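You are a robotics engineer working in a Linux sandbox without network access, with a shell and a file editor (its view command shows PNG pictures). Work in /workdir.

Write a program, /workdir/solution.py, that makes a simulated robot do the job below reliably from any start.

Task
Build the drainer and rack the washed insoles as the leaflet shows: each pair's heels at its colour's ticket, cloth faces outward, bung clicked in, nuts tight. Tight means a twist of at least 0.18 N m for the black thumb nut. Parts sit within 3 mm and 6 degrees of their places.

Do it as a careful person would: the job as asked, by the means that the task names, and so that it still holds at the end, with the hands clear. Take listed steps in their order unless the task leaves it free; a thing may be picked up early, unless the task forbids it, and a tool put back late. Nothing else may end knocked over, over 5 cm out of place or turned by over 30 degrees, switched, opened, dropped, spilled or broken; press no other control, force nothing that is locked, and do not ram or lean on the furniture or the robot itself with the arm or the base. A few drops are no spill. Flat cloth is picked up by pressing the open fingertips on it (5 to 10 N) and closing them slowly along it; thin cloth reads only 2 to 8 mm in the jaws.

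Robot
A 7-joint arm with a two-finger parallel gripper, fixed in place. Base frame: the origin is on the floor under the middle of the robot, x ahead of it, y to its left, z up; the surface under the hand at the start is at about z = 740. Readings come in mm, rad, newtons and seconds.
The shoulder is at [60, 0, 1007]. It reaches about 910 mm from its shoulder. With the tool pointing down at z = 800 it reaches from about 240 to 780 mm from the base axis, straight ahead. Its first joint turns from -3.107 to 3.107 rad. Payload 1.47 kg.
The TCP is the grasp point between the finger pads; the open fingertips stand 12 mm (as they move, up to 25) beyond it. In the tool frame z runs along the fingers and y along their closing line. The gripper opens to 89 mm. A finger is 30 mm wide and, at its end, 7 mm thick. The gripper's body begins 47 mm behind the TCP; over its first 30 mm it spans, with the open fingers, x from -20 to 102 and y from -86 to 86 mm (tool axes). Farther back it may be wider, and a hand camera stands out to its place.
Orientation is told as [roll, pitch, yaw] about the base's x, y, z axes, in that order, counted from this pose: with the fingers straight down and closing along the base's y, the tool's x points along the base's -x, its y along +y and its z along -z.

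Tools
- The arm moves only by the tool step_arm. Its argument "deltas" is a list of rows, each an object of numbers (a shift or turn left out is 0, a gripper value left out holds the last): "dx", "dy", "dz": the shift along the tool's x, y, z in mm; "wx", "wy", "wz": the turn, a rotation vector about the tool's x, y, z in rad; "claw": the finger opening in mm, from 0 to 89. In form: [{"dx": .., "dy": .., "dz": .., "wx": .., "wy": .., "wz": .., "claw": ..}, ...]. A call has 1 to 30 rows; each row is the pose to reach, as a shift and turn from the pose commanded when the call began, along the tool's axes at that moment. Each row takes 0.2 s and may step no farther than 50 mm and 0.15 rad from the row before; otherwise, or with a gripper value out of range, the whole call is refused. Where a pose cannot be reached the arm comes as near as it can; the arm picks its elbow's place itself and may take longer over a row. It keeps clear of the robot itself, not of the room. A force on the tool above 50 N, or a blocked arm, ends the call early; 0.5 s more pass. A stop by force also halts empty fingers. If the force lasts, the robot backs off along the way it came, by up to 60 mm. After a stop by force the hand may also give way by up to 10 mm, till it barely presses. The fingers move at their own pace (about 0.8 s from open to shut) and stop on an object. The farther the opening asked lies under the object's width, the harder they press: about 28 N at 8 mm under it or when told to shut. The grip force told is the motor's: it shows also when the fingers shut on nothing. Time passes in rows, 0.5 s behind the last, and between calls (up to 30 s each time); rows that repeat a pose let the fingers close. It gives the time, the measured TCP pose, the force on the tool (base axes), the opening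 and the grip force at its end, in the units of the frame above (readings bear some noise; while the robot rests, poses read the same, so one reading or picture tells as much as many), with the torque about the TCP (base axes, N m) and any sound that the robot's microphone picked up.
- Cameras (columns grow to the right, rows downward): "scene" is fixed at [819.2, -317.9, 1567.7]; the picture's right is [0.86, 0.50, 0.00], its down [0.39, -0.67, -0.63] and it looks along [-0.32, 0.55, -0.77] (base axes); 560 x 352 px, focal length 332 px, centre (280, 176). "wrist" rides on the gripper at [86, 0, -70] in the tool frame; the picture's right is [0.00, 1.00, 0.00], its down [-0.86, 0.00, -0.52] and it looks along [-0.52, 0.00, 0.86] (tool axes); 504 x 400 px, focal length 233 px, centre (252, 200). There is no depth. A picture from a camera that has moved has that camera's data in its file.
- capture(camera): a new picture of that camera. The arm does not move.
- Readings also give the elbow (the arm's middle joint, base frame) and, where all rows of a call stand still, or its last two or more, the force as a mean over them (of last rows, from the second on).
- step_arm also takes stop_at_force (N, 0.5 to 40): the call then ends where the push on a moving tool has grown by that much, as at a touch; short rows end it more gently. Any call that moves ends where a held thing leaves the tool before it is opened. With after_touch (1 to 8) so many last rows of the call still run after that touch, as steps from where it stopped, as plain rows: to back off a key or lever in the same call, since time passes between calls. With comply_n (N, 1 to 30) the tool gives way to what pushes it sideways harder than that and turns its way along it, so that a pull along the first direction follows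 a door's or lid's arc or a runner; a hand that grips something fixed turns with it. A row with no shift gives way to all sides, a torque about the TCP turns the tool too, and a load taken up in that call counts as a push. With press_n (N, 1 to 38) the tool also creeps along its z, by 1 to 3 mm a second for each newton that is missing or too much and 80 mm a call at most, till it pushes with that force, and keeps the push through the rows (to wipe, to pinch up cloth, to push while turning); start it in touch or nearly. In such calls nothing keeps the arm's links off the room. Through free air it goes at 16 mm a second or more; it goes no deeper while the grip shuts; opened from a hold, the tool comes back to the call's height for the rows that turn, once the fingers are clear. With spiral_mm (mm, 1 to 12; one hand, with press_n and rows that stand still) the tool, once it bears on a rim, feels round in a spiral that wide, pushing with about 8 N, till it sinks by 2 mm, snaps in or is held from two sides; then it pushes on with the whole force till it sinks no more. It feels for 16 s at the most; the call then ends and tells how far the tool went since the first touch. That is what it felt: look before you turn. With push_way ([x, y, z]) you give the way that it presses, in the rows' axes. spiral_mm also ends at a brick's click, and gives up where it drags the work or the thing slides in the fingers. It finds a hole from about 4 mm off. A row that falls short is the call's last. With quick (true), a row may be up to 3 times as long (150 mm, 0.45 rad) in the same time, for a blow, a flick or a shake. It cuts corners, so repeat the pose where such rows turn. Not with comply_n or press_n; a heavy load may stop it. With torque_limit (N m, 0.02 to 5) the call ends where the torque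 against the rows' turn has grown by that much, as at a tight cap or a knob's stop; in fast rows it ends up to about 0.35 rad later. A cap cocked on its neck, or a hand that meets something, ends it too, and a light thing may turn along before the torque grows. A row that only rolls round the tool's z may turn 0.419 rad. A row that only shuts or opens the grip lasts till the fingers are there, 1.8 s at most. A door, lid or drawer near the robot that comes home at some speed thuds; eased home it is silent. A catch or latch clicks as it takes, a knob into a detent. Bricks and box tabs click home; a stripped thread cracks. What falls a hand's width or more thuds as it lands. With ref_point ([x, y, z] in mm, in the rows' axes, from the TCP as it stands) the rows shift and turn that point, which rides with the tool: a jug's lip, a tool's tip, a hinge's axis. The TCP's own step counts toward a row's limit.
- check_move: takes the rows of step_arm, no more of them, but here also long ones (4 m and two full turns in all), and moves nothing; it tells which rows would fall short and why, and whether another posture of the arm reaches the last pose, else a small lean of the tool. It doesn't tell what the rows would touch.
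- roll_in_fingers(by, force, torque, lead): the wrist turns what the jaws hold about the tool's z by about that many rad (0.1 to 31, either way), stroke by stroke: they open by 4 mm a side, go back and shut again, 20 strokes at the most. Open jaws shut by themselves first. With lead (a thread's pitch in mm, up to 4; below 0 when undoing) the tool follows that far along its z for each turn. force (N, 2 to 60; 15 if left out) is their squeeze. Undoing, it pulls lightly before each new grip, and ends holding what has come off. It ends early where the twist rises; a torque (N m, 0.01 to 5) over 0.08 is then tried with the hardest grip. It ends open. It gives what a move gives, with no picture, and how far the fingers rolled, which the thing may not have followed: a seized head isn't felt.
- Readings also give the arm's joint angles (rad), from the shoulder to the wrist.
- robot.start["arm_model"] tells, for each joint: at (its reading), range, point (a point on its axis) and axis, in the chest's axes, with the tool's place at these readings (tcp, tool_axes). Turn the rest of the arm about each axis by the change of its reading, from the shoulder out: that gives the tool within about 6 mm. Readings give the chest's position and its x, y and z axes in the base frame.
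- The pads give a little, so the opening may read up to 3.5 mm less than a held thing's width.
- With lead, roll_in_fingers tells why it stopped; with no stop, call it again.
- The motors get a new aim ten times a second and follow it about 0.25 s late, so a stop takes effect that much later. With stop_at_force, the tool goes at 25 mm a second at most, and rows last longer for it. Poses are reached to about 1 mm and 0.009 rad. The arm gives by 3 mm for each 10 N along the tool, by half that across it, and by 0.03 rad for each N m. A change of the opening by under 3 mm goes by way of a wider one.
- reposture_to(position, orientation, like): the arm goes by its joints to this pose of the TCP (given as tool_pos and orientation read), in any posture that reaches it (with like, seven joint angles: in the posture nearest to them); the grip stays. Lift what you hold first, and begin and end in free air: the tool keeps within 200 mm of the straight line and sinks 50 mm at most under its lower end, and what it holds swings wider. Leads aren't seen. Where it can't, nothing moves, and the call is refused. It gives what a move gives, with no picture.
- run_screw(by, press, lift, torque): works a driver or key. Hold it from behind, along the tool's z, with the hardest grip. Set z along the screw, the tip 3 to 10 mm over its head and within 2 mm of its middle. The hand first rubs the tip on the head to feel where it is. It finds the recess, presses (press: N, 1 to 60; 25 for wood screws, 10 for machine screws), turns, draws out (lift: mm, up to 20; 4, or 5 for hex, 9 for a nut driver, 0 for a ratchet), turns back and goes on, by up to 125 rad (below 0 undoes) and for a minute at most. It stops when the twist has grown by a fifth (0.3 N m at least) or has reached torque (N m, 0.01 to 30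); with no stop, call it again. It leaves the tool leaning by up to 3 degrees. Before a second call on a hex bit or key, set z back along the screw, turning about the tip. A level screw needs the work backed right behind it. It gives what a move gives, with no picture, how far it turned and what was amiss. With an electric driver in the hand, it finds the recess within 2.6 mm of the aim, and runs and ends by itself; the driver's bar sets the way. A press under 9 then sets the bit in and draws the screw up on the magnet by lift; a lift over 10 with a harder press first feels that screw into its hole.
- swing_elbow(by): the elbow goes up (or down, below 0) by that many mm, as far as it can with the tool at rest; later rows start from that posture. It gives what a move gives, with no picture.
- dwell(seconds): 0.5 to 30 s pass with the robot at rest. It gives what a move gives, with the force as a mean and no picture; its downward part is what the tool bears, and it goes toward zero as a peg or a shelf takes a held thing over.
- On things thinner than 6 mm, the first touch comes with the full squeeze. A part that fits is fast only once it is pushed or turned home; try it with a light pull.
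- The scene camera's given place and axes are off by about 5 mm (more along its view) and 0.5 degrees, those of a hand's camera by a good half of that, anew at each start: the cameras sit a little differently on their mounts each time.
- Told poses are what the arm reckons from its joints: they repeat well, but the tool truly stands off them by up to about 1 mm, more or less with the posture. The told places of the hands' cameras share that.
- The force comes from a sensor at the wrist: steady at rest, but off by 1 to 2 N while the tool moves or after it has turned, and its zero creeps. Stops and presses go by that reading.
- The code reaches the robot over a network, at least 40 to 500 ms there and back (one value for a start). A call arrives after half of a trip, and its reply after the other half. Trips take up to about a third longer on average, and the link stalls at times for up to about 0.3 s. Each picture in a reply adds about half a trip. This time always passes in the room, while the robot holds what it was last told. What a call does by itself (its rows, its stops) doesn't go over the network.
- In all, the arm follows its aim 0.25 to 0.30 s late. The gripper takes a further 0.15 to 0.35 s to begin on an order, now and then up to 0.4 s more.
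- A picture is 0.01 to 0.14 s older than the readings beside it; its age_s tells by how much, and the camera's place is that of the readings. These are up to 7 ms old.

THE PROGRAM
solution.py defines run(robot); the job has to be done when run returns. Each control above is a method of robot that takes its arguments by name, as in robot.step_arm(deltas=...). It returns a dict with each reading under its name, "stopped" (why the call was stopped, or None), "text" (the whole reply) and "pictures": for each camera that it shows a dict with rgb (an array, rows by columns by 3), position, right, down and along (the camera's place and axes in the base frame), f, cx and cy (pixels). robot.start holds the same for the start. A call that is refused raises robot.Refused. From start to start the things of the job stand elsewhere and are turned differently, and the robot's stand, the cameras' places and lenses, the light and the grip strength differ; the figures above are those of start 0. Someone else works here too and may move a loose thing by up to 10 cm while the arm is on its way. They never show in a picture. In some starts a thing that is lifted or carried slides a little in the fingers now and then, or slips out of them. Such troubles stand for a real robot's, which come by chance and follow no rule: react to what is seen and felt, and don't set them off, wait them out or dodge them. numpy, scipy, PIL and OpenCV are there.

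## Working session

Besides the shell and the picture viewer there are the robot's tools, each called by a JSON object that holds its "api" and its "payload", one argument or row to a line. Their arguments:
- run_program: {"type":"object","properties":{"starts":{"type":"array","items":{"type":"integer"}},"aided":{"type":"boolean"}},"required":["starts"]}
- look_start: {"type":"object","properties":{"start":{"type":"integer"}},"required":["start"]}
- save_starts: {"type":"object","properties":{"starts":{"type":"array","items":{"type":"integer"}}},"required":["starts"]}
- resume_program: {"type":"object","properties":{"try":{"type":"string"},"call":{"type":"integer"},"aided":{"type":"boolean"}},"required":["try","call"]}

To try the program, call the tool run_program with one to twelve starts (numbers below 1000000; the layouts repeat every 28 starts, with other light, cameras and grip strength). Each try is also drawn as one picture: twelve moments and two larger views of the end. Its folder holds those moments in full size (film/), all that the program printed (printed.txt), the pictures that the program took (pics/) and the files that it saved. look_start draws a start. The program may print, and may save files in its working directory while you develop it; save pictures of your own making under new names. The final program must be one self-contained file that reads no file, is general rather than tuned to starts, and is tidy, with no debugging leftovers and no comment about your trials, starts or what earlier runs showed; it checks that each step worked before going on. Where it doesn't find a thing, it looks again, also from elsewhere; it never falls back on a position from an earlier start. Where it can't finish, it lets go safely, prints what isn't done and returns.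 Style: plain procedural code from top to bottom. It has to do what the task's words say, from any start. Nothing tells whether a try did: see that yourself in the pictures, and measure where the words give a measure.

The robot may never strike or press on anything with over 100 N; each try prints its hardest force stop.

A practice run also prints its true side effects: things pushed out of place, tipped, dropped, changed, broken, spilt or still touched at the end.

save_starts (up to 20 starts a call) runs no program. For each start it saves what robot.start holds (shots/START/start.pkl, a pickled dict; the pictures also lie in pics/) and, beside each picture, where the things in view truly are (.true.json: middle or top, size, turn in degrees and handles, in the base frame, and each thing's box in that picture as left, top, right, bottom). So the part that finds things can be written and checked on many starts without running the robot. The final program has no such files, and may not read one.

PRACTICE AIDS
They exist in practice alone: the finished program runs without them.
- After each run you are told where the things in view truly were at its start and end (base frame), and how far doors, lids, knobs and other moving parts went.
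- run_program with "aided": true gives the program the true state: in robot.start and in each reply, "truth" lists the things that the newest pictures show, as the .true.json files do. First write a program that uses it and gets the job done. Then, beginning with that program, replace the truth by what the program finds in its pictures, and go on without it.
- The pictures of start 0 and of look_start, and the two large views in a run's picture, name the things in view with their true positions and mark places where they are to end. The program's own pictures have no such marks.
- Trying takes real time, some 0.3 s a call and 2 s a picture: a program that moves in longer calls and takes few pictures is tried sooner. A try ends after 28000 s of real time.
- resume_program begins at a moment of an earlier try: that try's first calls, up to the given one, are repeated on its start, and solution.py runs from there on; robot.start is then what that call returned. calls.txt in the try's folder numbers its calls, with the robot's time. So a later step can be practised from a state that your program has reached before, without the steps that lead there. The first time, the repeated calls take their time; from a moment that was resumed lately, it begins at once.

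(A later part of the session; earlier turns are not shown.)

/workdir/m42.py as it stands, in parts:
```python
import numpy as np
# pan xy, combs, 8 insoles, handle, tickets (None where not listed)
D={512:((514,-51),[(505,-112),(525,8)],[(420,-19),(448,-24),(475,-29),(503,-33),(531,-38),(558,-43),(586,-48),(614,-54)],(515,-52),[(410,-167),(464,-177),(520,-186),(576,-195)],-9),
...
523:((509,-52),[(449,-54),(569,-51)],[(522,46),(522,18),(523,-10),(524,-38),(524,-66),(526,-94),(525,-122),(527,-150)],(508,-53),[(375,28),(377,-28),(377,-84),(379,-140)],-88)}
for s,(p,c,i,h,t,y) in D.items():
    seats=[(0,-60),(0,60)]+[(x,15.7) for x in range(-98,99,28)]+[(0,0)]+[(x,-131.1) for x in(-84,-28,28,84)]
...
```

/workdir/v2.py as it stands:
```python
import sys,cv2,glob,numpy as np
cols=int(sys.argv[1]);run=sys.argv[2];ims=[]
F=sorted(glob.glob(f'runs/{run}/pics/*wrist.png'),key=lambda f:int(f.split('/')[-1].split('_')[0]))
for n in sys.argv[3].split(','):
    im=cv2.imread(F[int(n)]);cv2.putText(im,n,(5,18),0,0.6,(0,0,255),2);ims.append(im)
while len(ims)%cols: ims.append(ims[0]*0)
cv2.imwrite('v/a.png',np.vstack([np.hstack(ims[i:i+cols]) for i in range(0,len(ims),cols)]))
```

View /workdir/v/a.png

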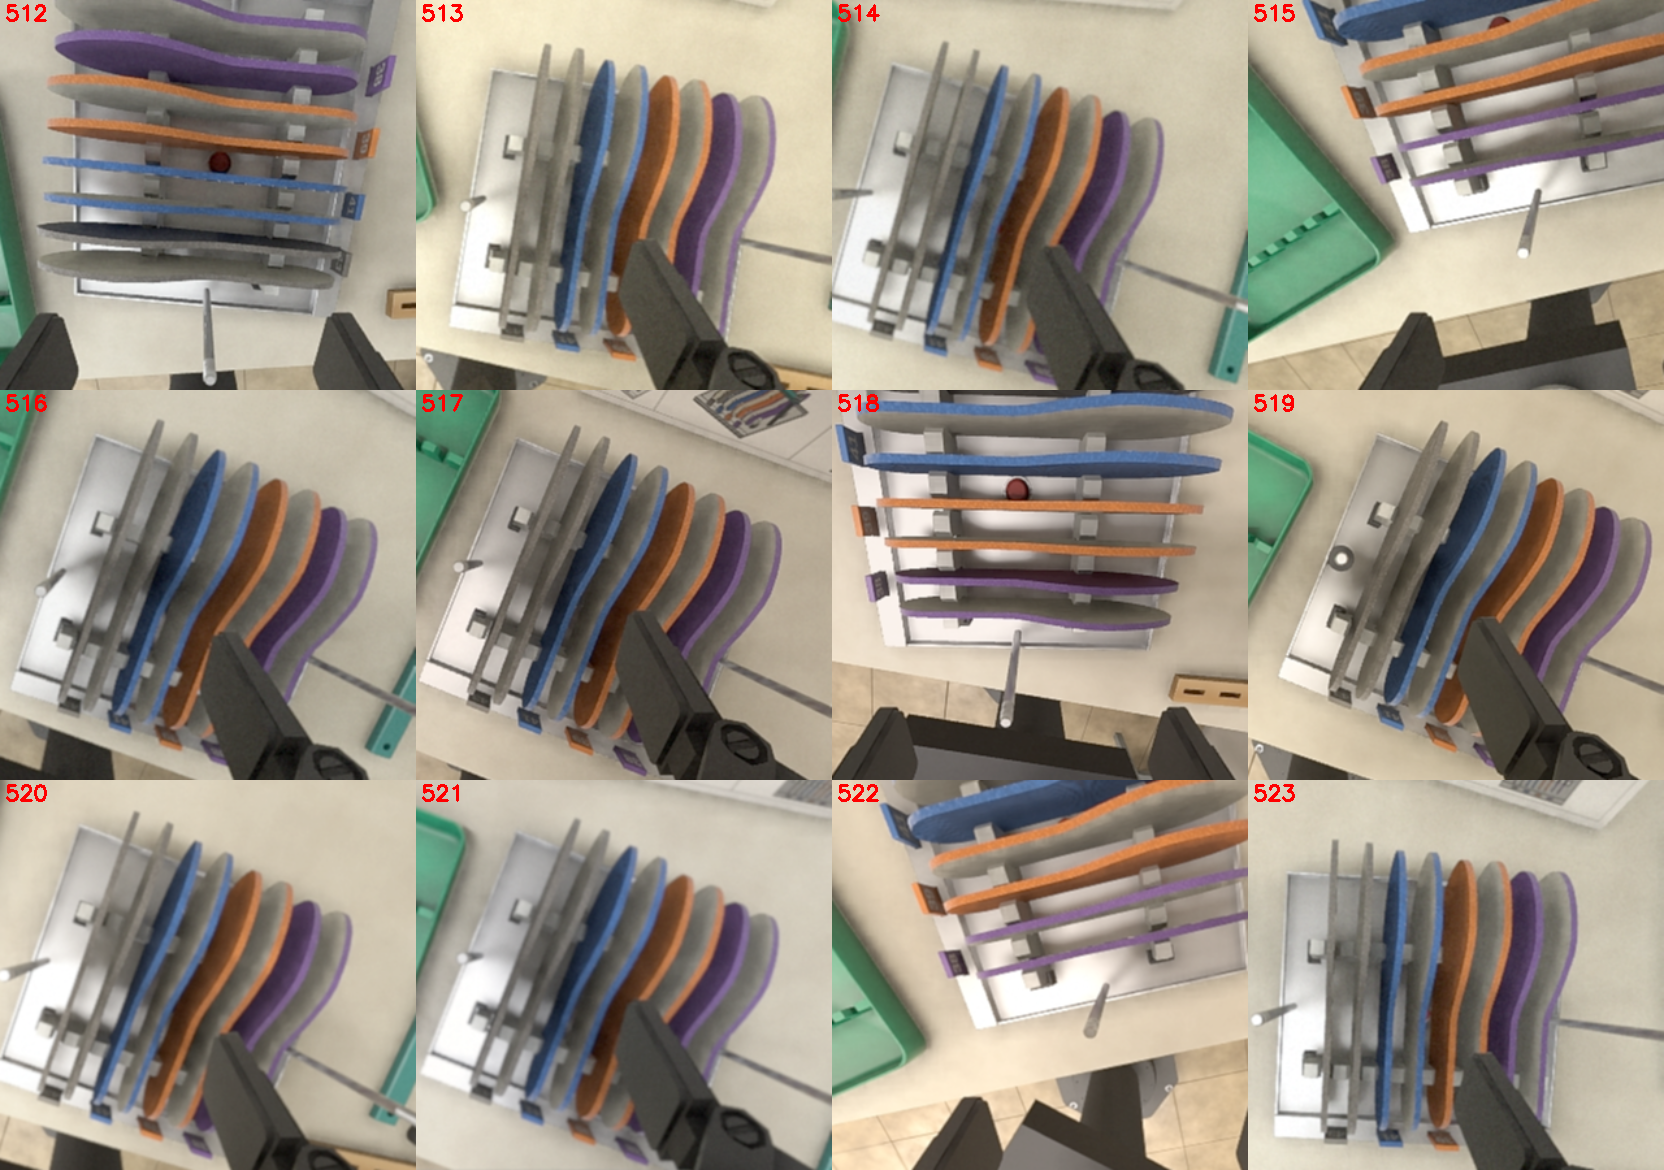

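{"api": "run_program", "payload": {
  "starts": [524,525,526,527,528,529,530,532,534,536,537,538],
  "aided": false
}}

```text
start 524: the program ran to its end; ended at 1684 s after 922 calls; force stops 0; side effects: none; picture: runs/043_start524/film.png
truly, at the start (base frame, mm): drainer pan middle [331.0, 394.0, 824.0], turned -44.0 degrees; slotted comb middle [511.0, 259.0, 764.0], turned -131.0 degrees; slotted comb middle [490.0, 520.0, 764.0], turned 126.0 degrees; washed grey insole middle [173.0, 656.0, 792.0], turned -28.0 degrees; washed grey insole middle [99.0, 696.0, 792.0], turned -28.0 degrees; grey ticket middle [461.0, 74.0, 764.0], turned -38.0 degrees; washed blue insole middle [223.0, 629.0, 791.0], turned -28.0 degrees; washed blue insole middle [50.0, 723.0, 791.0], turned -28.0 degrees; blue ticket middle [392.0, 128.0, 764.0], turned -38.0 degrees; washed orange insole middle [124.0, 683.0, 789.0], turned -28.0 degrees; washed orange insole middle [198.0, 643.0, 789.0], turned -28.0 degrees; orange ticket middle [496.0, 47.0, 764.0], turned -38.0 degrees; washed purple insole middle [75.0, 709.0, 788.0], turned -28.0 degrees; washed purple insole middle [149.0, 669.0, 788.0], turned -28.0 degrees; purple ticket middle [427.0, 101.0, 764.0], turned -38.0 degrees; carrying handle middle [570.0, 247.0, 746.0], turned 44.0 degrees
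truly, at the end (base frame, mm): drainer pan middle [330.0, 393.0, 824.0], turned -44.0 degrees; slotted comb middle [371.0, 437.0, 772.0], turned -44.0 degrees; slotted comb middle [288.0, 350.0, 772.0], turned 136.0 degrees; washed grey insole middle [270.0, 472.0, 806.0], turned -43.0 degrees; washed grey insole middle [290.0, 453.0, 806.0], turned -43.0 degrees; grey ticket middle [178.0, 356.0, 770.0], turned 136.0 degrees; washed blue insole middle [310.0, 433.0, 805.0], turned -43.0 degrees; washed blue insole middle [330.0, 415.0, 805.0], turned -43.0 degrees; blue ticket middle [219.0, 317.0, 770.0], turned 136.0 degrees; washed orange insole middle [350.0, 395.0, 803.0], turned -43.0 degrees; washed orange insole middle [371.0, 375.0, 803.0], turned -44.0 degrees; orange ticket middle [259.0, 279.0, 770.0], turned 136.0 degrees; washed purple insole middle [391.0, 356.0, 802.0], turned -44.0 degrees; washed purple insole middle [411.0, 336.0, 802.0], turned -44.0 degrees; purple ticket middle [300.0, 239.0, 770.0], turned -44.0 degrees; carrying handle middle [329.0, 393.0, 889.0], turned 136.0 degrees
The drainer is built and the insoles are racked.

start 525: the program ran to its end; ended at 1543 s after 892 calls; force stops 0; side effects: none; picture: runs/043_start525/film.png
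truly, at the start (base frame, mm): drainer pan middle [472.0, -57.0, 824.0], turned -175.0 degrees; slotted comb middle [509.0, -252.0, 764.0], turned 0.0 degrees; slotted comb middle [600.0, -290.0, 764.0], turned 178.0 degrees; washed grey insole middle [501.0, 266.0, 792.0], turned -89.0 degrees; washed grey insole middle [499.0, 350.0, 792.0], turned -89.0 degrees; washed blue insole middle [502.0, 210.0, 791.0], turned -89.0 degrees; washed blue insole middle [497.0, 406.0, 791.0], turned -89.0 degrees; blue ticket middle [315.0, -282.0, 764.0], turned -76.0 degrees; washed orange insole middle [499.0, 322.0, 789.0], turned -89.0 degrees; washed orange insole middle [501.0, 238.0, 789.0], turned -89.0 degrees; washed purple insole middle [498.0, 378.0, 788.0], turned -89.0 degrees; washed purple insole middle [500.0, 294.0, 788.0], turned -89.0 degrees; carrying handle middle [636.0, -373.0, 746.0], turned -2.0 degrees; handle post middle [602.0, -440.0, 817.0], turned -85.0 degrees; handle post middle [662.0, -435.0, 817.0], turned -85.0 degrees; drain bung middle [484.0, -579.0, 751.0], turned 63.0 degrees
truly, at the end (base frame, mm): drainer pan middle [472.0, -57.0, 824.0], turned -175.0 degrees; slotted comb middle [468.0, 4.0, 772.0], turned 5.0 degrees; slotted comb middle [477.0, -116.0, 772.0], turned -175.0 degrees; washed grey insole middle [571.0, -64.0, 806.0], turned -176.0 degrees; washed grey insole middle [543.0, -67.0, 806.0], turned -175.0 degrees; grey ticket middle [546.0, 82.0, 770.0], turned 4.0 degrees; washed blue insole middle [516.0, -69.0, 805.0], turned -176.0 degrees; washed blue insole middle [487.0, -71.0, 805.0], turned -176.0 degrees; blue ticket middle [489.0, 77.0, 770.0], turned 5.0 degrees; washed orange insole middle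 [460.0, -73.0, 803.0], turned -176.0 degrees; washed orange insole middle [431.0, -76.0, 803.0], turned -175.0 degrees; orange ticket middle [434.0, 72.0, 770.0], turned 5.0 degrees; washed purple insole middle [403.0, -77.0, 802.0], turned -175.0 degrees; washed purple insole middle [375.0, -79.0, 802.0], turned -175.0 degrees; purple ticket middle [379.0, 68.0, 770.0], turned 5.0 degrees; carrying handle middle [472.0, -56.0, 889.0], turned 5.0 degrees
The drainer is built and the insoles are racked.

start 526: the program ran to its end; ended at 2116 s after 1012 calls; force stops 0; side effects: none; picture: runs/043_start526/film.png
truly, at the start (base frame, mm): drainer pan middle [441.0, 105.0, 824.0], turned -88.0 degrees; slotted comb middle [446.0, -83.0, 764.0], turned -2.0 degrees; slotted comb middle [513.0, -150.0, 764.0], turned 0.0 degrees; washed grey insole middle [478.0, 398.0, 792.0], turned -82.0 degrees; washed grey insole middle [467.0, 481.0, 792.0], turned -82.0 degrees; grey ticket middle [348.0, -249.0, 764.0], turned -90.0 degrees; washed blue insole middle [486.0, 342.0, 791.0], turned -82.0 degrees; washed blue insole middle [460.0, 537.0, 791.0], turned -82.0 degrees; washed orange insole middle [471.0, 453.0, 789.0], turned -82.0 degrees; washed orange insole middle [482.0, 370.0, 789.0], turned -82.0 degrees; orange ticket middle [348.0, -293.0, 764.0], turned -90.0 degrees; washed purple insole middle [464.0, 509.0, 788.0], turned -82.0 degrees; washed purple insole middle [475.0, 426.0, 788.0], turned -82.0 degrees; carrying handle middle [567.0, -196.0, 746.0], turned 2.0 degrees; handle post middle [542.0, -293.0, 817.0], turned -98.0 degrees; handle post middle [602.0, -302.0, 817.0], turned -98.0 degrees
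truly, at the end (base frame, mm): drainer pan middle [441.0, 105.0, 824.0], turned -88.0 degrees; slotted comb middle [500.0, 108.0, 772.0], turned 92.0 degrees; slotted comb middle [379.0, 103.0, 772.0], turned 92.0 degrees; washed grey insole middle [452.0, 204.0, 806.0], turned -88.0 degrees; washed grey insole middle [453.0, 176.0, 806.0], turned -88.0 degrees; grey ticket middle [306.0, 184.0, 770.0], turned 92.0 degrees; washed blue insole middle [455.0, 148.0, 805.0], turned -88.0 degrees; washed blue insole middle [456.0, 121.0, 805.0], turned -88.0 degrees; blue ticket middle [307.0, 128.0, 770.0], turned 92.0 degrees; washed orange insole middle [455.0, 92.0, 803.0], turned -88.0 degrees; washed orange insole middle [457.0, 64.0, 803.0], turned -88.0 degrees; orange ticket middle [309.0, 72.0, 770.0], turned 92.0 degrees; washed purple insole middle [458.0, 35.0, 802.0], turned -88.0 degrees; washed purple insole middle [459.0, 8.0, 802.0], turned -88.0 degrees; purple ticket middle [311.0, 16.0, 770.0], turned 92.0 degrees; carrying handle middle [439.0, 105.0, 889.0], turned 92.0 degrees
The drainer is built and the insoles are racked.

start 527: the program ran to its end; ended at 223 s after 124 calls; force stops 0; side effects: none; picture: runs/043_start527/film.png
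truly, at the start (base frame, mm): drainer pan middle [451.0, 311.0, 824.0], turned -51.0 degrees; slotted comb middle [624.0, 188.0, 764.0], turned 40.0 degrees; slotted comb middle [654.0, 150.0, 764.0], turned 48.0 degrees; washed grey insole middle [219.0, 496.0, 792.0], turned -44.0 degrees; washed grey insole middle [158.0, 554.0, 792.0], turned -44.0 degrees; grey ticket middle [575.0, -41.0, 764.0], turned -43.0 degrees; washed blue insole middle [259.0, 457.0, 791.0], turned -44.0 degrees; washed blue insole middle [118.0, 593.0, 791.0], turned -44.0 degrees; blue ticket middle [511.0, 19.0, 764.0], turned -43.0 degrees; washed orange insole middle [178.0, 535.0, 789.0], turned -44.0 degrees; washed orange insole middle [239.0, 476.0, 789.0], turned -44.0 degrees; orange ticket middle [607.0, -72.0, 764.0], turned -43.0 degrees; washed purple insole middle [138.0, 574.0, 788.0], turned -44.0 degrees; washed purple insole middle [199.0, 515.0, 788.0], turned -44.0 degrees; purple ticket middle [543.0, -11.0, 764.0], turned -43.0 degrees; carrying handle middle [702.0, 133.0, 746.0], turned 44.0 degrees
truly, at the end (base frame, mm): drainer pan middle [451.0, 311.0, 824.0], turned -51.0 degrees; slotted comb middle [624.0, 188.0, 764.0], turned 40.0 degrees; slotted comb middle [653.0, 150.0, 764.0], turned 48.0 degrees; washed grey insole middle [219.0, 496.0, 792.0], turned -44.0 degrees; washed grey insole middle [158.0, 554.0, 792.0], turned -44.0 degrees; grey ticket middle [575.0, -41.0, 764.0], turned -43.0 degrees; washed blue insole middle [259.0, 457.0, 791.0], turned -44.0 degrees; washed blue insole middle [118.0, 593.0, 791.0], turned -44.0 degrees; blue ticket middle [511.0, 19.0, 764.0], turned -43.0 degrees; washed orange insole middle [178.0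, 535.0, 789.0], turned -44.0 degrees; washed orange insole middle [239.0, 476.0, 789.0], turned -44.0 degrees; orange ticket middle [607.0, -72.0, 764.0], turned -43.0 degrees; washed purple insole middle [138.0, 574.0, 788.0], turned -44.0 degrees; washed purple insole middle [199.0, 515.0, 788.0], turned -44.0 degrees; purple ticket middle [543.0, -11.0, 764.0], turned -43.0 degrees; carrying handle middle [702.0, 133.0, 746.0], turned 44.0 degrees
Trouble with the red bung: it slipped out of the fingers.
Stopped: no way to grip the red bung was found.
Not done: red bung, white comb, white comb, grey ticket, blue ticket, orange ticket, purple ticket, grey insole, grey insole, blue insole, blue insole, orange insole, orange insole, purple insole, purple insole, black post, black post, teal handle, black nut, black nut.

start 528: the program ran to its end; ended at 1715 s after 957 calls; force stops 0; side effects: none; picture: runs/043_start528/film.png
truly, at the start (base frame, mm): drainer pan middle [521.0, 400.0, 824.0], turned 44.0 degrees; slotted comb middle [639.0, 250.0, 764.0], turned 48.0 degrees; slotted comb middle [678.0, 192.0, 764.0], turned 54.0 degrees; washed grey insole middle [243.0, 534.0, 792.0], turned -57.0 degrees; washed grey insole middle [198.0, 605.0, 792.0], turned -57.0 degrees; grey ticket middle [569.0, 25.0, 764.0], turned -47.0 degrees; washed blue insole middle [273.0, 487.0, 791.0], turned -57.0 degrees; washed blue insole middle [168.0, 653.0, 791.0], turned -57.0 degrees; blue ticket middle [508.0, 90.0, 764.0], turned -47.0 degrees; washed orange insole middle [213.0, 582.0, 789.0], turned -57.0 degrees; washed orange insole middle [258.0, 511.0, 789.0], turned -57.0 degrees; orange ticket middle [599.0, -7.0, 764.0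], turned -47.0 degrees; washed purple insole middle [183.0, 629.0, 788.0], turned -57.0 degrees; washed purple insole middle [228.0, 558.0, 788.0], turned -57.0 degrees; purple ticket middle [539.0, 57.0, 764.0], turned -47.0 degrees; carrying handle middle [734.0, 159.0, 746.0], turned 48.0 degrees
truly, at the end (base frame, mm): drainer pan middle [521.0, 400.0, 824.0], turned 44.0 degrees; slotted comb middle [564.0, 356.0, 772.0], turned 44.0 degrees; slotted comb middle [480.0, 442.0, 772.0], turned 44.0 degrees; washed grey insole middle [440.0, 343.0, 806.0], turned 44.0 degrees; washed grey insole middle [461.0, 362.0, 806.0], turned 44.0 degrees; grey ticket middle [554.0, 247.0, 770.0], turned 44.0 degrees; washed blue insole middle [480.0, 382.0, 805.0], turned 44.0 degrees; washed blue insole middle [501.0, 401.0, 805.0], turned 44.0 degrees; blue ticket middle [593.0, 285.0, 770.0], turned 45.0 degrees; washed orange insole middle [521.0, 420.0, 803.0], turned 45.0 degrees; washed orange insole middle [540.0, 440.0, 803.0], turned 44.0 degrees; orange ticket middle [634.0, 326.0, 770.0], turned 44.0 degrees; washed purple insole middle [561.0, 459.0, 802.0], turned 44.0 degrees; washed purple insole middle [582.0, 478.0, 802.0], turned 45.0 degrees; purple ticket middle [674.0, 365.0, 770.0], turned 44.0 degrees; carrying handle middle [522.0, 399.0, 889.0], turned 44.0 degrees
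The drainer is built and the insoles are racked.

start 529: the program ran to its end; ended at 1879 s after 927 calls; force stops 0; side effects: none; picture: runs/043_start529/film.png
truly, at the start (base frame, mm): drainer pan middle [359.0, 438.0, 824.0], turned -42.0 degrees; slotted comb middle [497.0, 289.0, 764.0], turned 41.0 degrees; slotted comb middle [409.0, 86.0, 764.0], turned 137.0 degrees; washed grey insole middle [162.0, 652.0, 792.0], turned -42.0 degrees; washed grey insole middle [99.0, 708.0, 792.0], turned -42.0 degrees; grey ticket middle [451.0, 108.0, 764.0], turned -45.0 degrees; washed blue insole middle [204.0, 615.0, 791.0], turned -42.0 degrees; washed blue insole middle [58.0, 745.0, 791.0], turned -42.0 degrees; blue ticket middle [389.0, 171.0, 764.0], turned -45.0 degrees; washed orange insole middle [120.0, 689.0, 789.0], turned -42.0 degrees; washed orange insole middle [183.0, 633.0, 789.0], turned -42.0 degrees; orange ticket middle [482.0, 77.0, 764.0], turned -45.0 degrees; washed purple insole middle [79.0, 727.0, 788.0], turned -42.0 degrees; washed purple insole middle [141.0, 671.0, 788.0], turned -42.0 degrees; purple ticket middle [420.0, 140.0, 764.0], turned -45.0 degrees; carrying handle middle [589.0, 278.0, 746.0], turned 52.0 degrees
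truly, at the end (base frame, mm): drainer pan middle [358.0, 438.0, 824.0], turned -42.0 degrees; slotted comb middle [317.0, 393.0, 772.0], turned 138.0 degrees; slotted comb middle [398.0, 482.0, 772.0], turned -42.0 degrees; washed grey insole middle [297.0, 516.0, 806.0], turned -42.0 degrees; washed grey insole middle [316.0, 496.0, 806.0], turned -42.0 degrees; grey ticket middle [207.0, 397.0, 770.0], turned 138.0 degrees; washed blue insole middle [337.0, 477.0, 805.0], turned -42.0 degrees; washed blue insole middle [357.0, 459.0, 805.0], turned -42.0 degrees; blue ticket middle [248.0, 359.0, 770.0], turned 138.0 degrees; washed orange insole middle [378.0, 439.0, 803.0], turned -42.0 degrees; washed orange insole middle [399.0, 421.0, 803.0], turned -42.0 degrees; orange ticket middle [290.0, 321.0, 770.0], turned 138.0 degrees; washed purple insole middle [420.0, 401.0, 802.0], turned -42.0 degrees; washed purple insole middle [440.0, 384.0, 802.0], turned -42.0 degrees; purple ticket middle [332.0, 283.0, 770.0], turned -42.0 degrees; carrying handle middle [357.0, 437.0, 889.0], turned 138.0 degrees
The drainer is built and the insoles are racked.

start 530: the program ran to its end; ended at 1664 s after 960 calls; force stops 0; side effects: none; picture: runs/043_start530/film.png
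truly, at the start (base frame, mm): drainer pan middle [532.0, 94.0, 824.0], turned -179.0 degrees; slotted comb middle [588.0, -84.0, 764.0], turned -1.0 degrees; slotted comb middle [557.0, -122.0, 764.0], turned -2.0 degrees; washed grey insole middle [600.0, 371.0, 792.0], turned -87.0 degrees; washed grey insole middle [596.0, 455.0, 792.0], turned -87.0 degrees; grey ticket middle [366.0, -179.0, 764.0], turned -82.0 degrees; washed blue insole middle [603.0, 315.0, 791.0], turned -87.0 degrees; washed blue insole middle [593.0, 511.0, 791.0], turned -87.0 degrees; blue ticket middle [354.0, -92.0, 764.0], turned -82.0 degrees; washed orange insole middle [597.0, 427.0, 789.0], turned -87.0 degrees; washed orange insole middle [602.0, 343.0, 789.0], turned -87.0 degrees; orange ticket middle [372.0, -223.0, 764.0], turned -82.0 degrees; washed purple insole middle [594.0, 483.0, 788.0], turned -87.0 degrees; washed purple insole middle [599.0, 399.0, 788.0], turned -87.0 degrees; purple ticket middle [360.0, -136.0, 764.0], turned -82.0 degrees; carrying handle middle [586.0, -201.0, 746.0], turned 0.0 degrees
truly, at the end (base frame, mm): drainer pan middle [532.0, 94.0, 824.0], turned -179.0 degrees; slotted comb middle [530.0, 155.0, 772.0], turned 1.0 degrees; slotted comb middle [533.0, 35.0, 772.0], turned 1.0 degrees; washed grey insole middle [631.0, 80.0, 806.0], turned -179.0 degrees; washed grey insole middle [602.0, 80.0, 806.0], turned -179.0 degrees; grey ticket middle [614.0, 227.0, 770.0], turned -179.0 degrees; washed blue insole middle [574.0, 80.0, 805.0], turned -179.0 degrees; washed blue insole middle [546.0, 79.0, 805.0], turned -179.0 degrees; blue ticket middle [557.0, 226.0, 770.0], turned 1.0 degrees; washed orange insole middle [518.0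, 79.0, 803.0], turned -179.0 degrees; washed orange insole middle [490.0, 78.0, 803.0], turned -179.0 degrees; orange ticket middle [503.0, 226.0, 770.0], turned 1.0 degrees; washed purple insole middle [462.0, 78.0, 802.0], turned -179.0 degrees; washed purple insole middle [434.0, 77.0, 802.0], turned -179.0 degrees; purple ticket middle [446.0, 224.0, 770.0], turned 1.0 degrees; carrying handle middle [532.0, 95.0, 889.0], turned 1.0 degrees
Trouble with the grey ticket: it slipped out of the fingers.
The drainer is built and the insoles are racked.

start 532: the program ran to its end; ended at 1844 s after 956 calls; force stops 0; side effects: none; picture: runs/043_start532/film.png
truly, at the start (base frame, mm): drainer pan middle [506.0, 375.0, 824.0], turned 44.0 degrees; slotted comb middle [704.0, 305.0, 764.0], turned -127.0 degrees; slotted comb middle [698.0, 207.0, 764.0], turned 45.0 degrees; washed grey insole middle [218.0, 515.0, 792.0], turned -31.0 degrees; washed grey insole middle [146.0, 558.0, 792.0], turned -31.0 degrees; grey ticket middle [525.0, -5.0, 764.0], turned -46.0 degrees; washed blue insole middle [265.0, 486.0, 791.0], turned -31.0 degrees; washed blue insole middle [98.0, 587.0, 791.0], turned -31.0 degrees; blue ticket middle [463.0, 58.0, 764.0], turned -46.0 degrees; washed orange insole middle [170.0, 544.0, 789.0], turned -31.0 degrees; washed orange insole middle [241.0, 500.0, 789.0], turned -31.0 degrees; orange ticket middle [556.0, -37.0, 764.0], turned -46.0 degrees; washed purple insole middle [122.0, 573.0, 788.0], turned -31.0 degrees; washed purple insole middle [194.0, 529.0, 788.0], turned -31.0 degrees; purple ticket middle [494.0, 26.0, 764.0], turned -46.0 degrees; carrying handle middle [692.0, 131.0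, 746.0], turned 46.0 degrees
truly, at the end (base frame, mm): drainer pan middle [506.0, 375.0, 824.0], turned 44.0 degrees; slotted comb middle [549.0, 331.0, 772.0], turned -136.0 degrees; slotted comb middle [464.0, 417.0, 772.0], turned 44.0 degrees; washed grey insole middle [426.0, 316.0, 806.0], turned 44.0 degrees; washed grey insole middle [446.0, 337.0, 806.0], turned 44.0 degrees; grey ticket middle [538.0, 222.0, 770.0], turned 44.0 degrees; washed blue insole middle [465.0, 357.0, 805.0], turned 45.0 degrees; washed blue insole middle [486.0, 376.0, 805.0], turned 44.0 degrees; blue ticket middle [578.0, 260.0, 770.0], turned 44.0 degrees; washed orange insole middle [505.0, 395.0, 803.0], turned 44.0 degrees; washed orange insole middle [527.0, 414.0, 803.0], turned 44.0 degrees; orange ticket middle [618.0, 299.0, 770.0], turned 44.0 degrees; washed purple insole middle [546.0, 434.0, 802.0], turned 44.0 degrees; washed purple insole middle [566.0, 455.0, 802.0], turned 45.0 degrees; purple ticket middle [659.0, 339.0, 770.0], turned 44.0 degrees; carrying handle middle [507.0, 375.0, 889.0], turned 44.0 degrees
Trouble with the grey ticket: it slipped out of the fingers.
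The drainer is built and the insoles are racked.

start 534: the program ran to its end; ended at 2214 s after 1122 calls; force stops 0; side effects: none; picture: runs/043_start534/film.png
truly, at the start (base frame, mm): drainer pan middle [264.0, 413.0, 824.0], turned -45.0 degrees; slotted comb middle [434.0, 303.0, 764.0], turned 51.0 degrees; slotted comb middle [496.0, 242.0, 764.0], turned 58.0 degrees; washed grey insole middle [76.0, 661.0, 792.0], turned -29.0 degrees; washed grey insole middle [3.0, 702.0, 792.0], turned -29.0 degrees; grey ticket middle [409.0, 92.0, 764.0], turned -47.0 degrees; washed blue insole middle [125.0, 633.0, 791.0], turned -29.0 degrees; washed blue insole middle [-46.0, 729.0, 791.0], turned -29.0 degrees; blue ticket middle [349.0, 156.0, 764.0], turned -47.0 degrees; washed orange insole middle [27.0, 688.0, 789.0], turned -29.0 degrees; washed orange insole middle [101.0, 647.0, 789.0], turned -29.0 degrees; orange ticket middle [439.0, 60.0, 764.0], turned -47.0 degrees; washed purple insole middle [-21.0, 715.0, 788.0], turned -29.0 degrees; washed purple insole middle [52.0, 674.0, 788.0], turned -29.0 degrees; purple ticket middle [379.0, 124.0, 764.0], turned -47.0 degrees; carrying handle middle [609.0, 436.0, 746.0], turned -41.0 degrees
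truly, at the end (base frame, mm): drainer pan middle [264.0, 413.0, 824.0], turned -45.0 degrees; slotted comb middle [220.0, 370.0, 772.0], turned 135.0 degrees; slotted comb middle [306.0, 455.0, 772.0], turned 135.0 degrees; washed grey insole middle [206.0, 493.0, 806.0], turned -45.0 degrees; washed grey insole middle [224.0, 473.0, 806.0], turned -45.0 degrees; grey ticket middle [111.0, 380.0, 770.0], turned 135.0 degrees; washed blue insole middle [246.0, 453.0, 805.0], turned -45.0 degrees; washed blue insole middle [264.0, 433.0, 805.0], turned -45.0 degrees; blue ticket middle [150.0, 340.0, 770.0], turned 135.0 degrees; washed orange insole middle [284.0, 413.0, 803.0], turned -45.0 degrees; washed orange insole middle [304.0, 393.0, 803.0], turned -45.0 degrees; orange ticket middle [190.0, 299.0, 770.0], turned 135.0 degrees; washed purple insole middle [324.0, 373.0, 802.0], turned -45.0 degrees; washed purple insole middle [342.0, 353.0, 802.0], turned -45.0 degrees; purple ticket middle [229.0, 260.0, 770.0], turned 135.0 degrees; carrying handle middle [263.0, 411.0, 889.0], turned 134.0 degrees
Trouble with the teal handle: it did not go home.
The drainer is built and the insoles are racked.

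start 536: the program ran to its end; ended at 1637 s after 907 calls; force stops 0; side effects: none; picture: runs/043_start536/film.png
truly, at the start (base frame, mm): drainer pan middle [371.0, 318.0, 824.0], turned -44.0 degrees; slotted comb middle [561.0, 229.0, 764.0], turned 45.0 degrees; slotted comb middle [554.0, 440.0, 764.0], turned 111.0 degrees; washed grey insole middle [174.0, 554.0, 792.0], turned -48.0 degrees; washed grey insole middle [117.0, 616.0, 792.0], turned -48.0 degrees; grey ticket middle [507.0, -1.0, 764.0], turned -44.0 degrees; washed blue insole middle [212.0, 513.0, 791.0], turned -48.0 degrees; washed blue insole middle [79.0, 658.0, 791.0], turned -48.0 degrees; blue ticket middle [444.0, 60.0, 764.0], turned -44.0 degrees; washed orange insole middle [136.0, 596.0, 789.0], turned -48.0 degrees; washed orange insole middle [193.0, 534.0, 789.0], turned -48.0 degrees; orange ticket middle [539.0, -32.0, 764.0], turned -44.0 degrees; washed purple insole middle [98.0, 637.0, 788.0], turned -48.0 degrees; washed purple insole middle [155.0, 575.0, 788.0], turned -48.0 degrees; purple ticket middle [476.0, 29.0, 764.0], turned -44.0 degrees; carrying handle middle [654.0, 200.0, 746.0], turned 33.0 degrees
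truly, at the end (base frame, mm): drainer pan middle [370.0, 317.0, 824.0], turned -44.0 degrees; slotted comb middle [328.0, 274.0, 772.0], turned 136.0 degrees; slotted comb middle [411.0, 360.0, 772.0], turned -44.0 degrees; washed grey insole middle [310.0, 397.0, 806.0], turned -44.0 degrees; washed grey insole middle [330.0, 377.0, 806.0], turned -44.0 degrees; grey ticket middle [218.0, 280.0, 770.0], turned 136.0 degrees; washed blue insole middle [350.0, 357.0, 805.0], turned -44.0 degrees; washed blue insole middle [370.0, 337.0, 805.0], turned -44.0 degrees; blue ticket middle [258.0, 242.0, 770.0], turned 136.0 degrees; washed orange insole middle [390.0, 318.0, 803.0], turned -44.0 degrees; washed orange insole middle [411.0, 299.0, 803.0], turned -44.0 degrees; orange ticket middle [298.0, 203.0, 770.0], turned -44.0 degrees; washed purple insole middle [431.0, 279.0, 802.0], turned -44.0 degrees; washed purple insole middle [451.0, 260.0, 802.0], turned -44.0 degrees; purple ticket middle [339.0, 163.0, 770.0], turned -44.0 degrees; carrying handle middle [370.0, 316.0, 889.0], turned -44.0 degrees
The drainer is built and the insoles are racked.

start 537: the program ran to its end; ended at 1759 s after 896 calls; force stops 0; side effects: none; picture: runs/043_start537/film.png
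truly, at the start (base frame, mm): drainer pan middle [411.0, 350.0, 824.0], turned -44.0 degrees; slotted comb middle [602.0, 256.0, 764.0], turned 49.0 degrees; slotted comb middle [641.0, 221.0, 764.0], turned 42.0 degrees; washed grey insole middle [180.0, 524.0, 792.0], turned -59.0 degrees; washed grey insole middle [136.0, 595.0, 792.0], turned -59.0 degrees; grey ticket middle [500.0, 43.0, 764.0], turned -57.0 degrees; washed blue insole middle [209.0, 476.0, 791.0], turned -59.0 degrees; washed blue insole middle [107.0, 643.0, 791.0], turned -59.0 degrees; blue ticket middle [452.0, 117.0, 764.0], turned -57.0 degrees; washed orange insole middle [151.0, 571.0, 789.0], turned -59.0 degrees; washed orange insole middle [195.0, 500.0, 789.0], turned -59.0 degrees; orange ticket middle [524.0, 6.0, 764.0], turned -57.0 degrees; washed purple insole middle [122.0, 619.0, 788.0], turned -59.0 degrees; washed purple insole middle [166.0, 548.0, 788.0], turned -59.0 degrees; purple ticket middle [476.0, 80.0, 764.0], turned -57.0 degrees; carrying handle middle [725.0, 242.0, 746.0], turned 44.0 degrees
truly, at the end (base frame, mm): drainer pan middle [411.0, 350.0, 824.0], turned -45.0 degrees; slotted comb middle [368.0, 306.0, 772.0], turned 135.0 degrees; slotted comb middle [453.0, 392.0, 772.0], turned -45.0 degrees; washed grey insole middle [351.0, 430.0, 806.0], turned -45.0 degrees; washed grey insole middle [372.0, 410.0, 806.0], turned -45.0 degrees; grey ticket middle [258.0, 314.0, 770.0], turned 135.0 degrees; washed blue insole middle [391.0, 391.0, 805.0], turned -45.0 degrees; washed blue insole middle [411.0, 371.0, 805.0], turned -45.0 degrees; blue ticket middle [299.0, 275.0, 770.0], turned 136.0 degrees; washed orange insole middle [431.0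, 350.0, 803.0], turned -44.0 degrees; washed orange insole middle [452.0, 332.0, 803.0], turned -44.0 degrees; orange ticket middle [338.0, 236.0, 770.0], turned -45.0 degrees; washed purple insole middle [471.0, 312.0, 802.0], turned -44.0 degrees; washed purple insole middle [491.0, 292.0, 802.0], turned -45.0 degrees; purple ticket middle [378.0, 197.0, 770.0], turned -44.0 degrees; carrying handle middle [410.0, 349.0, 889.0], turned -45.0 degrees
The drainer is built and the insoles are racked.

start 538: the program ran to its end; ended at 1643 s after 932 calls; force stops 0; side effects: none; picture: runs/043_start538/film.png
truly, at the start (base frame, mm): drainer pan middle [484.0, -44.0, 824.0], turned 179.0 degrees; slotted comb middle [254.0, -67.0, 764.0], turned 91.0 degrees; slotted comb middle [706.0, -494.0, 764.0], turned 11.0 degrees; washed grey insole middle [457.0, 270.0, 792.0], turned -72.0 degrees; washed grey insole middle [432.0, 350.0, 792.0], turned -72.0 degrees; grey ticket middle [317.0, -335.0, 764.0], turned -85.0 degrees; washed blue insole middle [474.0, 217.0, 791.0], turned -72.0 degrees; blue ticket middle [309.0, -247.0, 764.0], turned -85.0 degrees; washed orange insole middle [440.0, 324.0, 789.0], turned -72.0 degrees; washed orange insole middle [466.0, 244.0, 789.0], turned -72.0 degrees; orange ticket middle [322.0, -379.0, 764.0], turned -85.0 degrees; washed purple insole middle [449.0, 297.0, 788.0], turned -72.0 degrees; purple ticket middle [313.0, -291.0, 764.0], turned -85.0 degrees; carrying handle middle [585.0, -287.0, 746.0], turned -4.0 degrees; handle post middle [609.0, -373.0, 817.0], turned -103.0 degrees; handle post middle [667.0, -386.0, 817.0], turned -103.0 degrees
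truly, at the end (base frame, mm): drainer pan middle [484.0, -44.0, 824.0], turned 179.0 degrees; slotted comb middle [484.0, -104.0, 772.0], turned 179.0 degrees; slotted comb middle [486.0, 17.0, 772.0], turned 179.0 degrees; washed grey insole middle [583.0, -62.0, 806.0], turned 179.0 degrees; washed grey insole middle [554.0, -61.0, 806.0], turned 179.0 degrees; washed blue insole middle [526.0, -59.0, 805.0], turned 179.0 degrees; washed blue insole middle [499.0, -60.0, 805.0], turned 179.0 degrees; blue ticket middle [515.0, 88.0, 770.0], turned -1.0 degrees; washed orange insole middle [470.0, -59.0, 803.0], turned 179.0 degrees; washed orange insole middle [442.0, -59.0, 803.0], turned 179.0 degrees; orange ticket middle [460.0, 89.0, 770.0], turned -1.0 degrees; washed purple insole middle [414.0, -58.0, 802.0], turned 179.0 degrees; washed purple insole middle [386.0, -56.0, 802.0], turned 179.0 degrees; purple ticket middle [403.0, 90.0, 770.0], turned -1.0 degrees; carrying handle middle [483.0, -43.0, 889.0], turned -1.0 degrees; handle post middle [346.0, -40.0, 815.0], turned -76.0 degrees
The drainer is built and the insoles are racked.
```

```bash
cd /workdir && python - <<'EOF'
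s=open('m42.py').read()
D='''D={524:((330,393),[(288,350),(371,437)],[(270,472),(290,453),(310,433),(330,415),(350,395),(371,375),(391,356),(411,336)],(329,393),[(178,356),(219,317),(259,279),(300,239)],-44),
525:((472,-57),[(468,4),(477,-116)],[(571,-64),(543,-67),(516,-69),(487,-71),(460,-73),(431,-76),(403,-77),(375,-79)],(472,-56),[(546,82),(489,77),(434,72),(379,68)],-175),
526:((441,105),[(379,103),(500,108)],[(452,204),(453,176),(455,148),(456,121),(455,92),(457,64),(458,35),(459,8)],(439,105),[(306,184),(307,128),(309,72),(311,16)],-88),
528:((521,400),[(564,356),(480,442)],[(440,343),(461,362),(480,382),(501,401),(521,420),(540,440),(561,459),(582,478)],(522,399),[(554,247),(593,285),(634,326),(674,365)],44),
529:((358,438),[(317,393),(398,482)],[(297,516),(316,496),(337,477),(357,459),(378,439),(399,421),(420,401),(440,384)],(357,437),[(207,397),(248,359),(290,321),(332,283)],-42),
530:((532,94),[(530,155),(533,35)],[(631,80),(602,80),(574,80),(546,79),(518,79),(490,78),(462,78),(434,77)],(532,95),[(614,227),(557,226),(503,226),(446,224)],-179),
532:((506,375),[(549,331),(464,417)],[(426,316),(446,337),(465,357),(486,376),(505,395),(527,414),(546,434),(566,455)],(507,375),[(538,222),(578,260),(618,299),(659,339)],44),
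534:((264,413),[(220,370),(306,455)],[(206,493),(224,473),(246,453),(264,433),(284,413),(304,393),(324,373),(342,353)],(263,411),[(111,380),(150,340),(190,299),(229,260)],-45),
536:((370,317),[(328,274),(411,360)],[(310,397),(330,377),(350,357),(370,337),(390,318),(411,299),(431,279),(451,260)],(370,316),[(218,280),(258,242),(298,203),(339,163)],-44),
537:((411,350),[(368,306),(453,392)],[(351,430),(372,410),(391,391),(411,371),(431,350),(452,332),(471,312),(491,292)],(410,349),[(258,314),(299,275),(338,236),(378,197)],-45),
538:((484,-44),[(486,17),(484,-104)],[(583,-62),(554,-61),(526,-59),(499,-60),(470,-59),(442,-59),(414,-58),(386,-56)],(483,-43),[None,(515,88),(460,89),(403,90)],179)}
'''
exec('import numpy as np\n'+D+s[s.index('for s,(p'):])
EOF
n=$(ls runs/043_start527/pics/*wrist.png | wc -l); python v2.py 3 043_start527 $((n-3)),$((n-2)),$((n-1))
```

```text
524 combs 1.4 insoles 1.7 handle 0.8 tickets 0.8
525 combs 0.8 insoles 1.2 handle 0.1 tickets 1.1
526 combs 1.1 insoles 1.7 handle 1.0 tickets 1.1
528 combs 0.5 insoles 1.5 handle 0.4 tickets 1.2
529 combs 0.5 insoles 2.0 handle 0.4 tickets 1.1
530 combs 1.0 insoles 1.1 handle 0.0 tickets 1.1
532 combs 0.9 insoles 1.4 handle 0.8 tickets 0.8
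534 combs 0.6 insoles 1.4 handle 1.3 tickets 1.4
536 combs 1.0 insoles 1.4 handle 0.7 tickets 0.7
537 combs 0.7 insoles 1.2 handle 0.4 tickets 0.8
538 combs 1.7 insoles 1.7 handle 1.0 tickets 1.0
```

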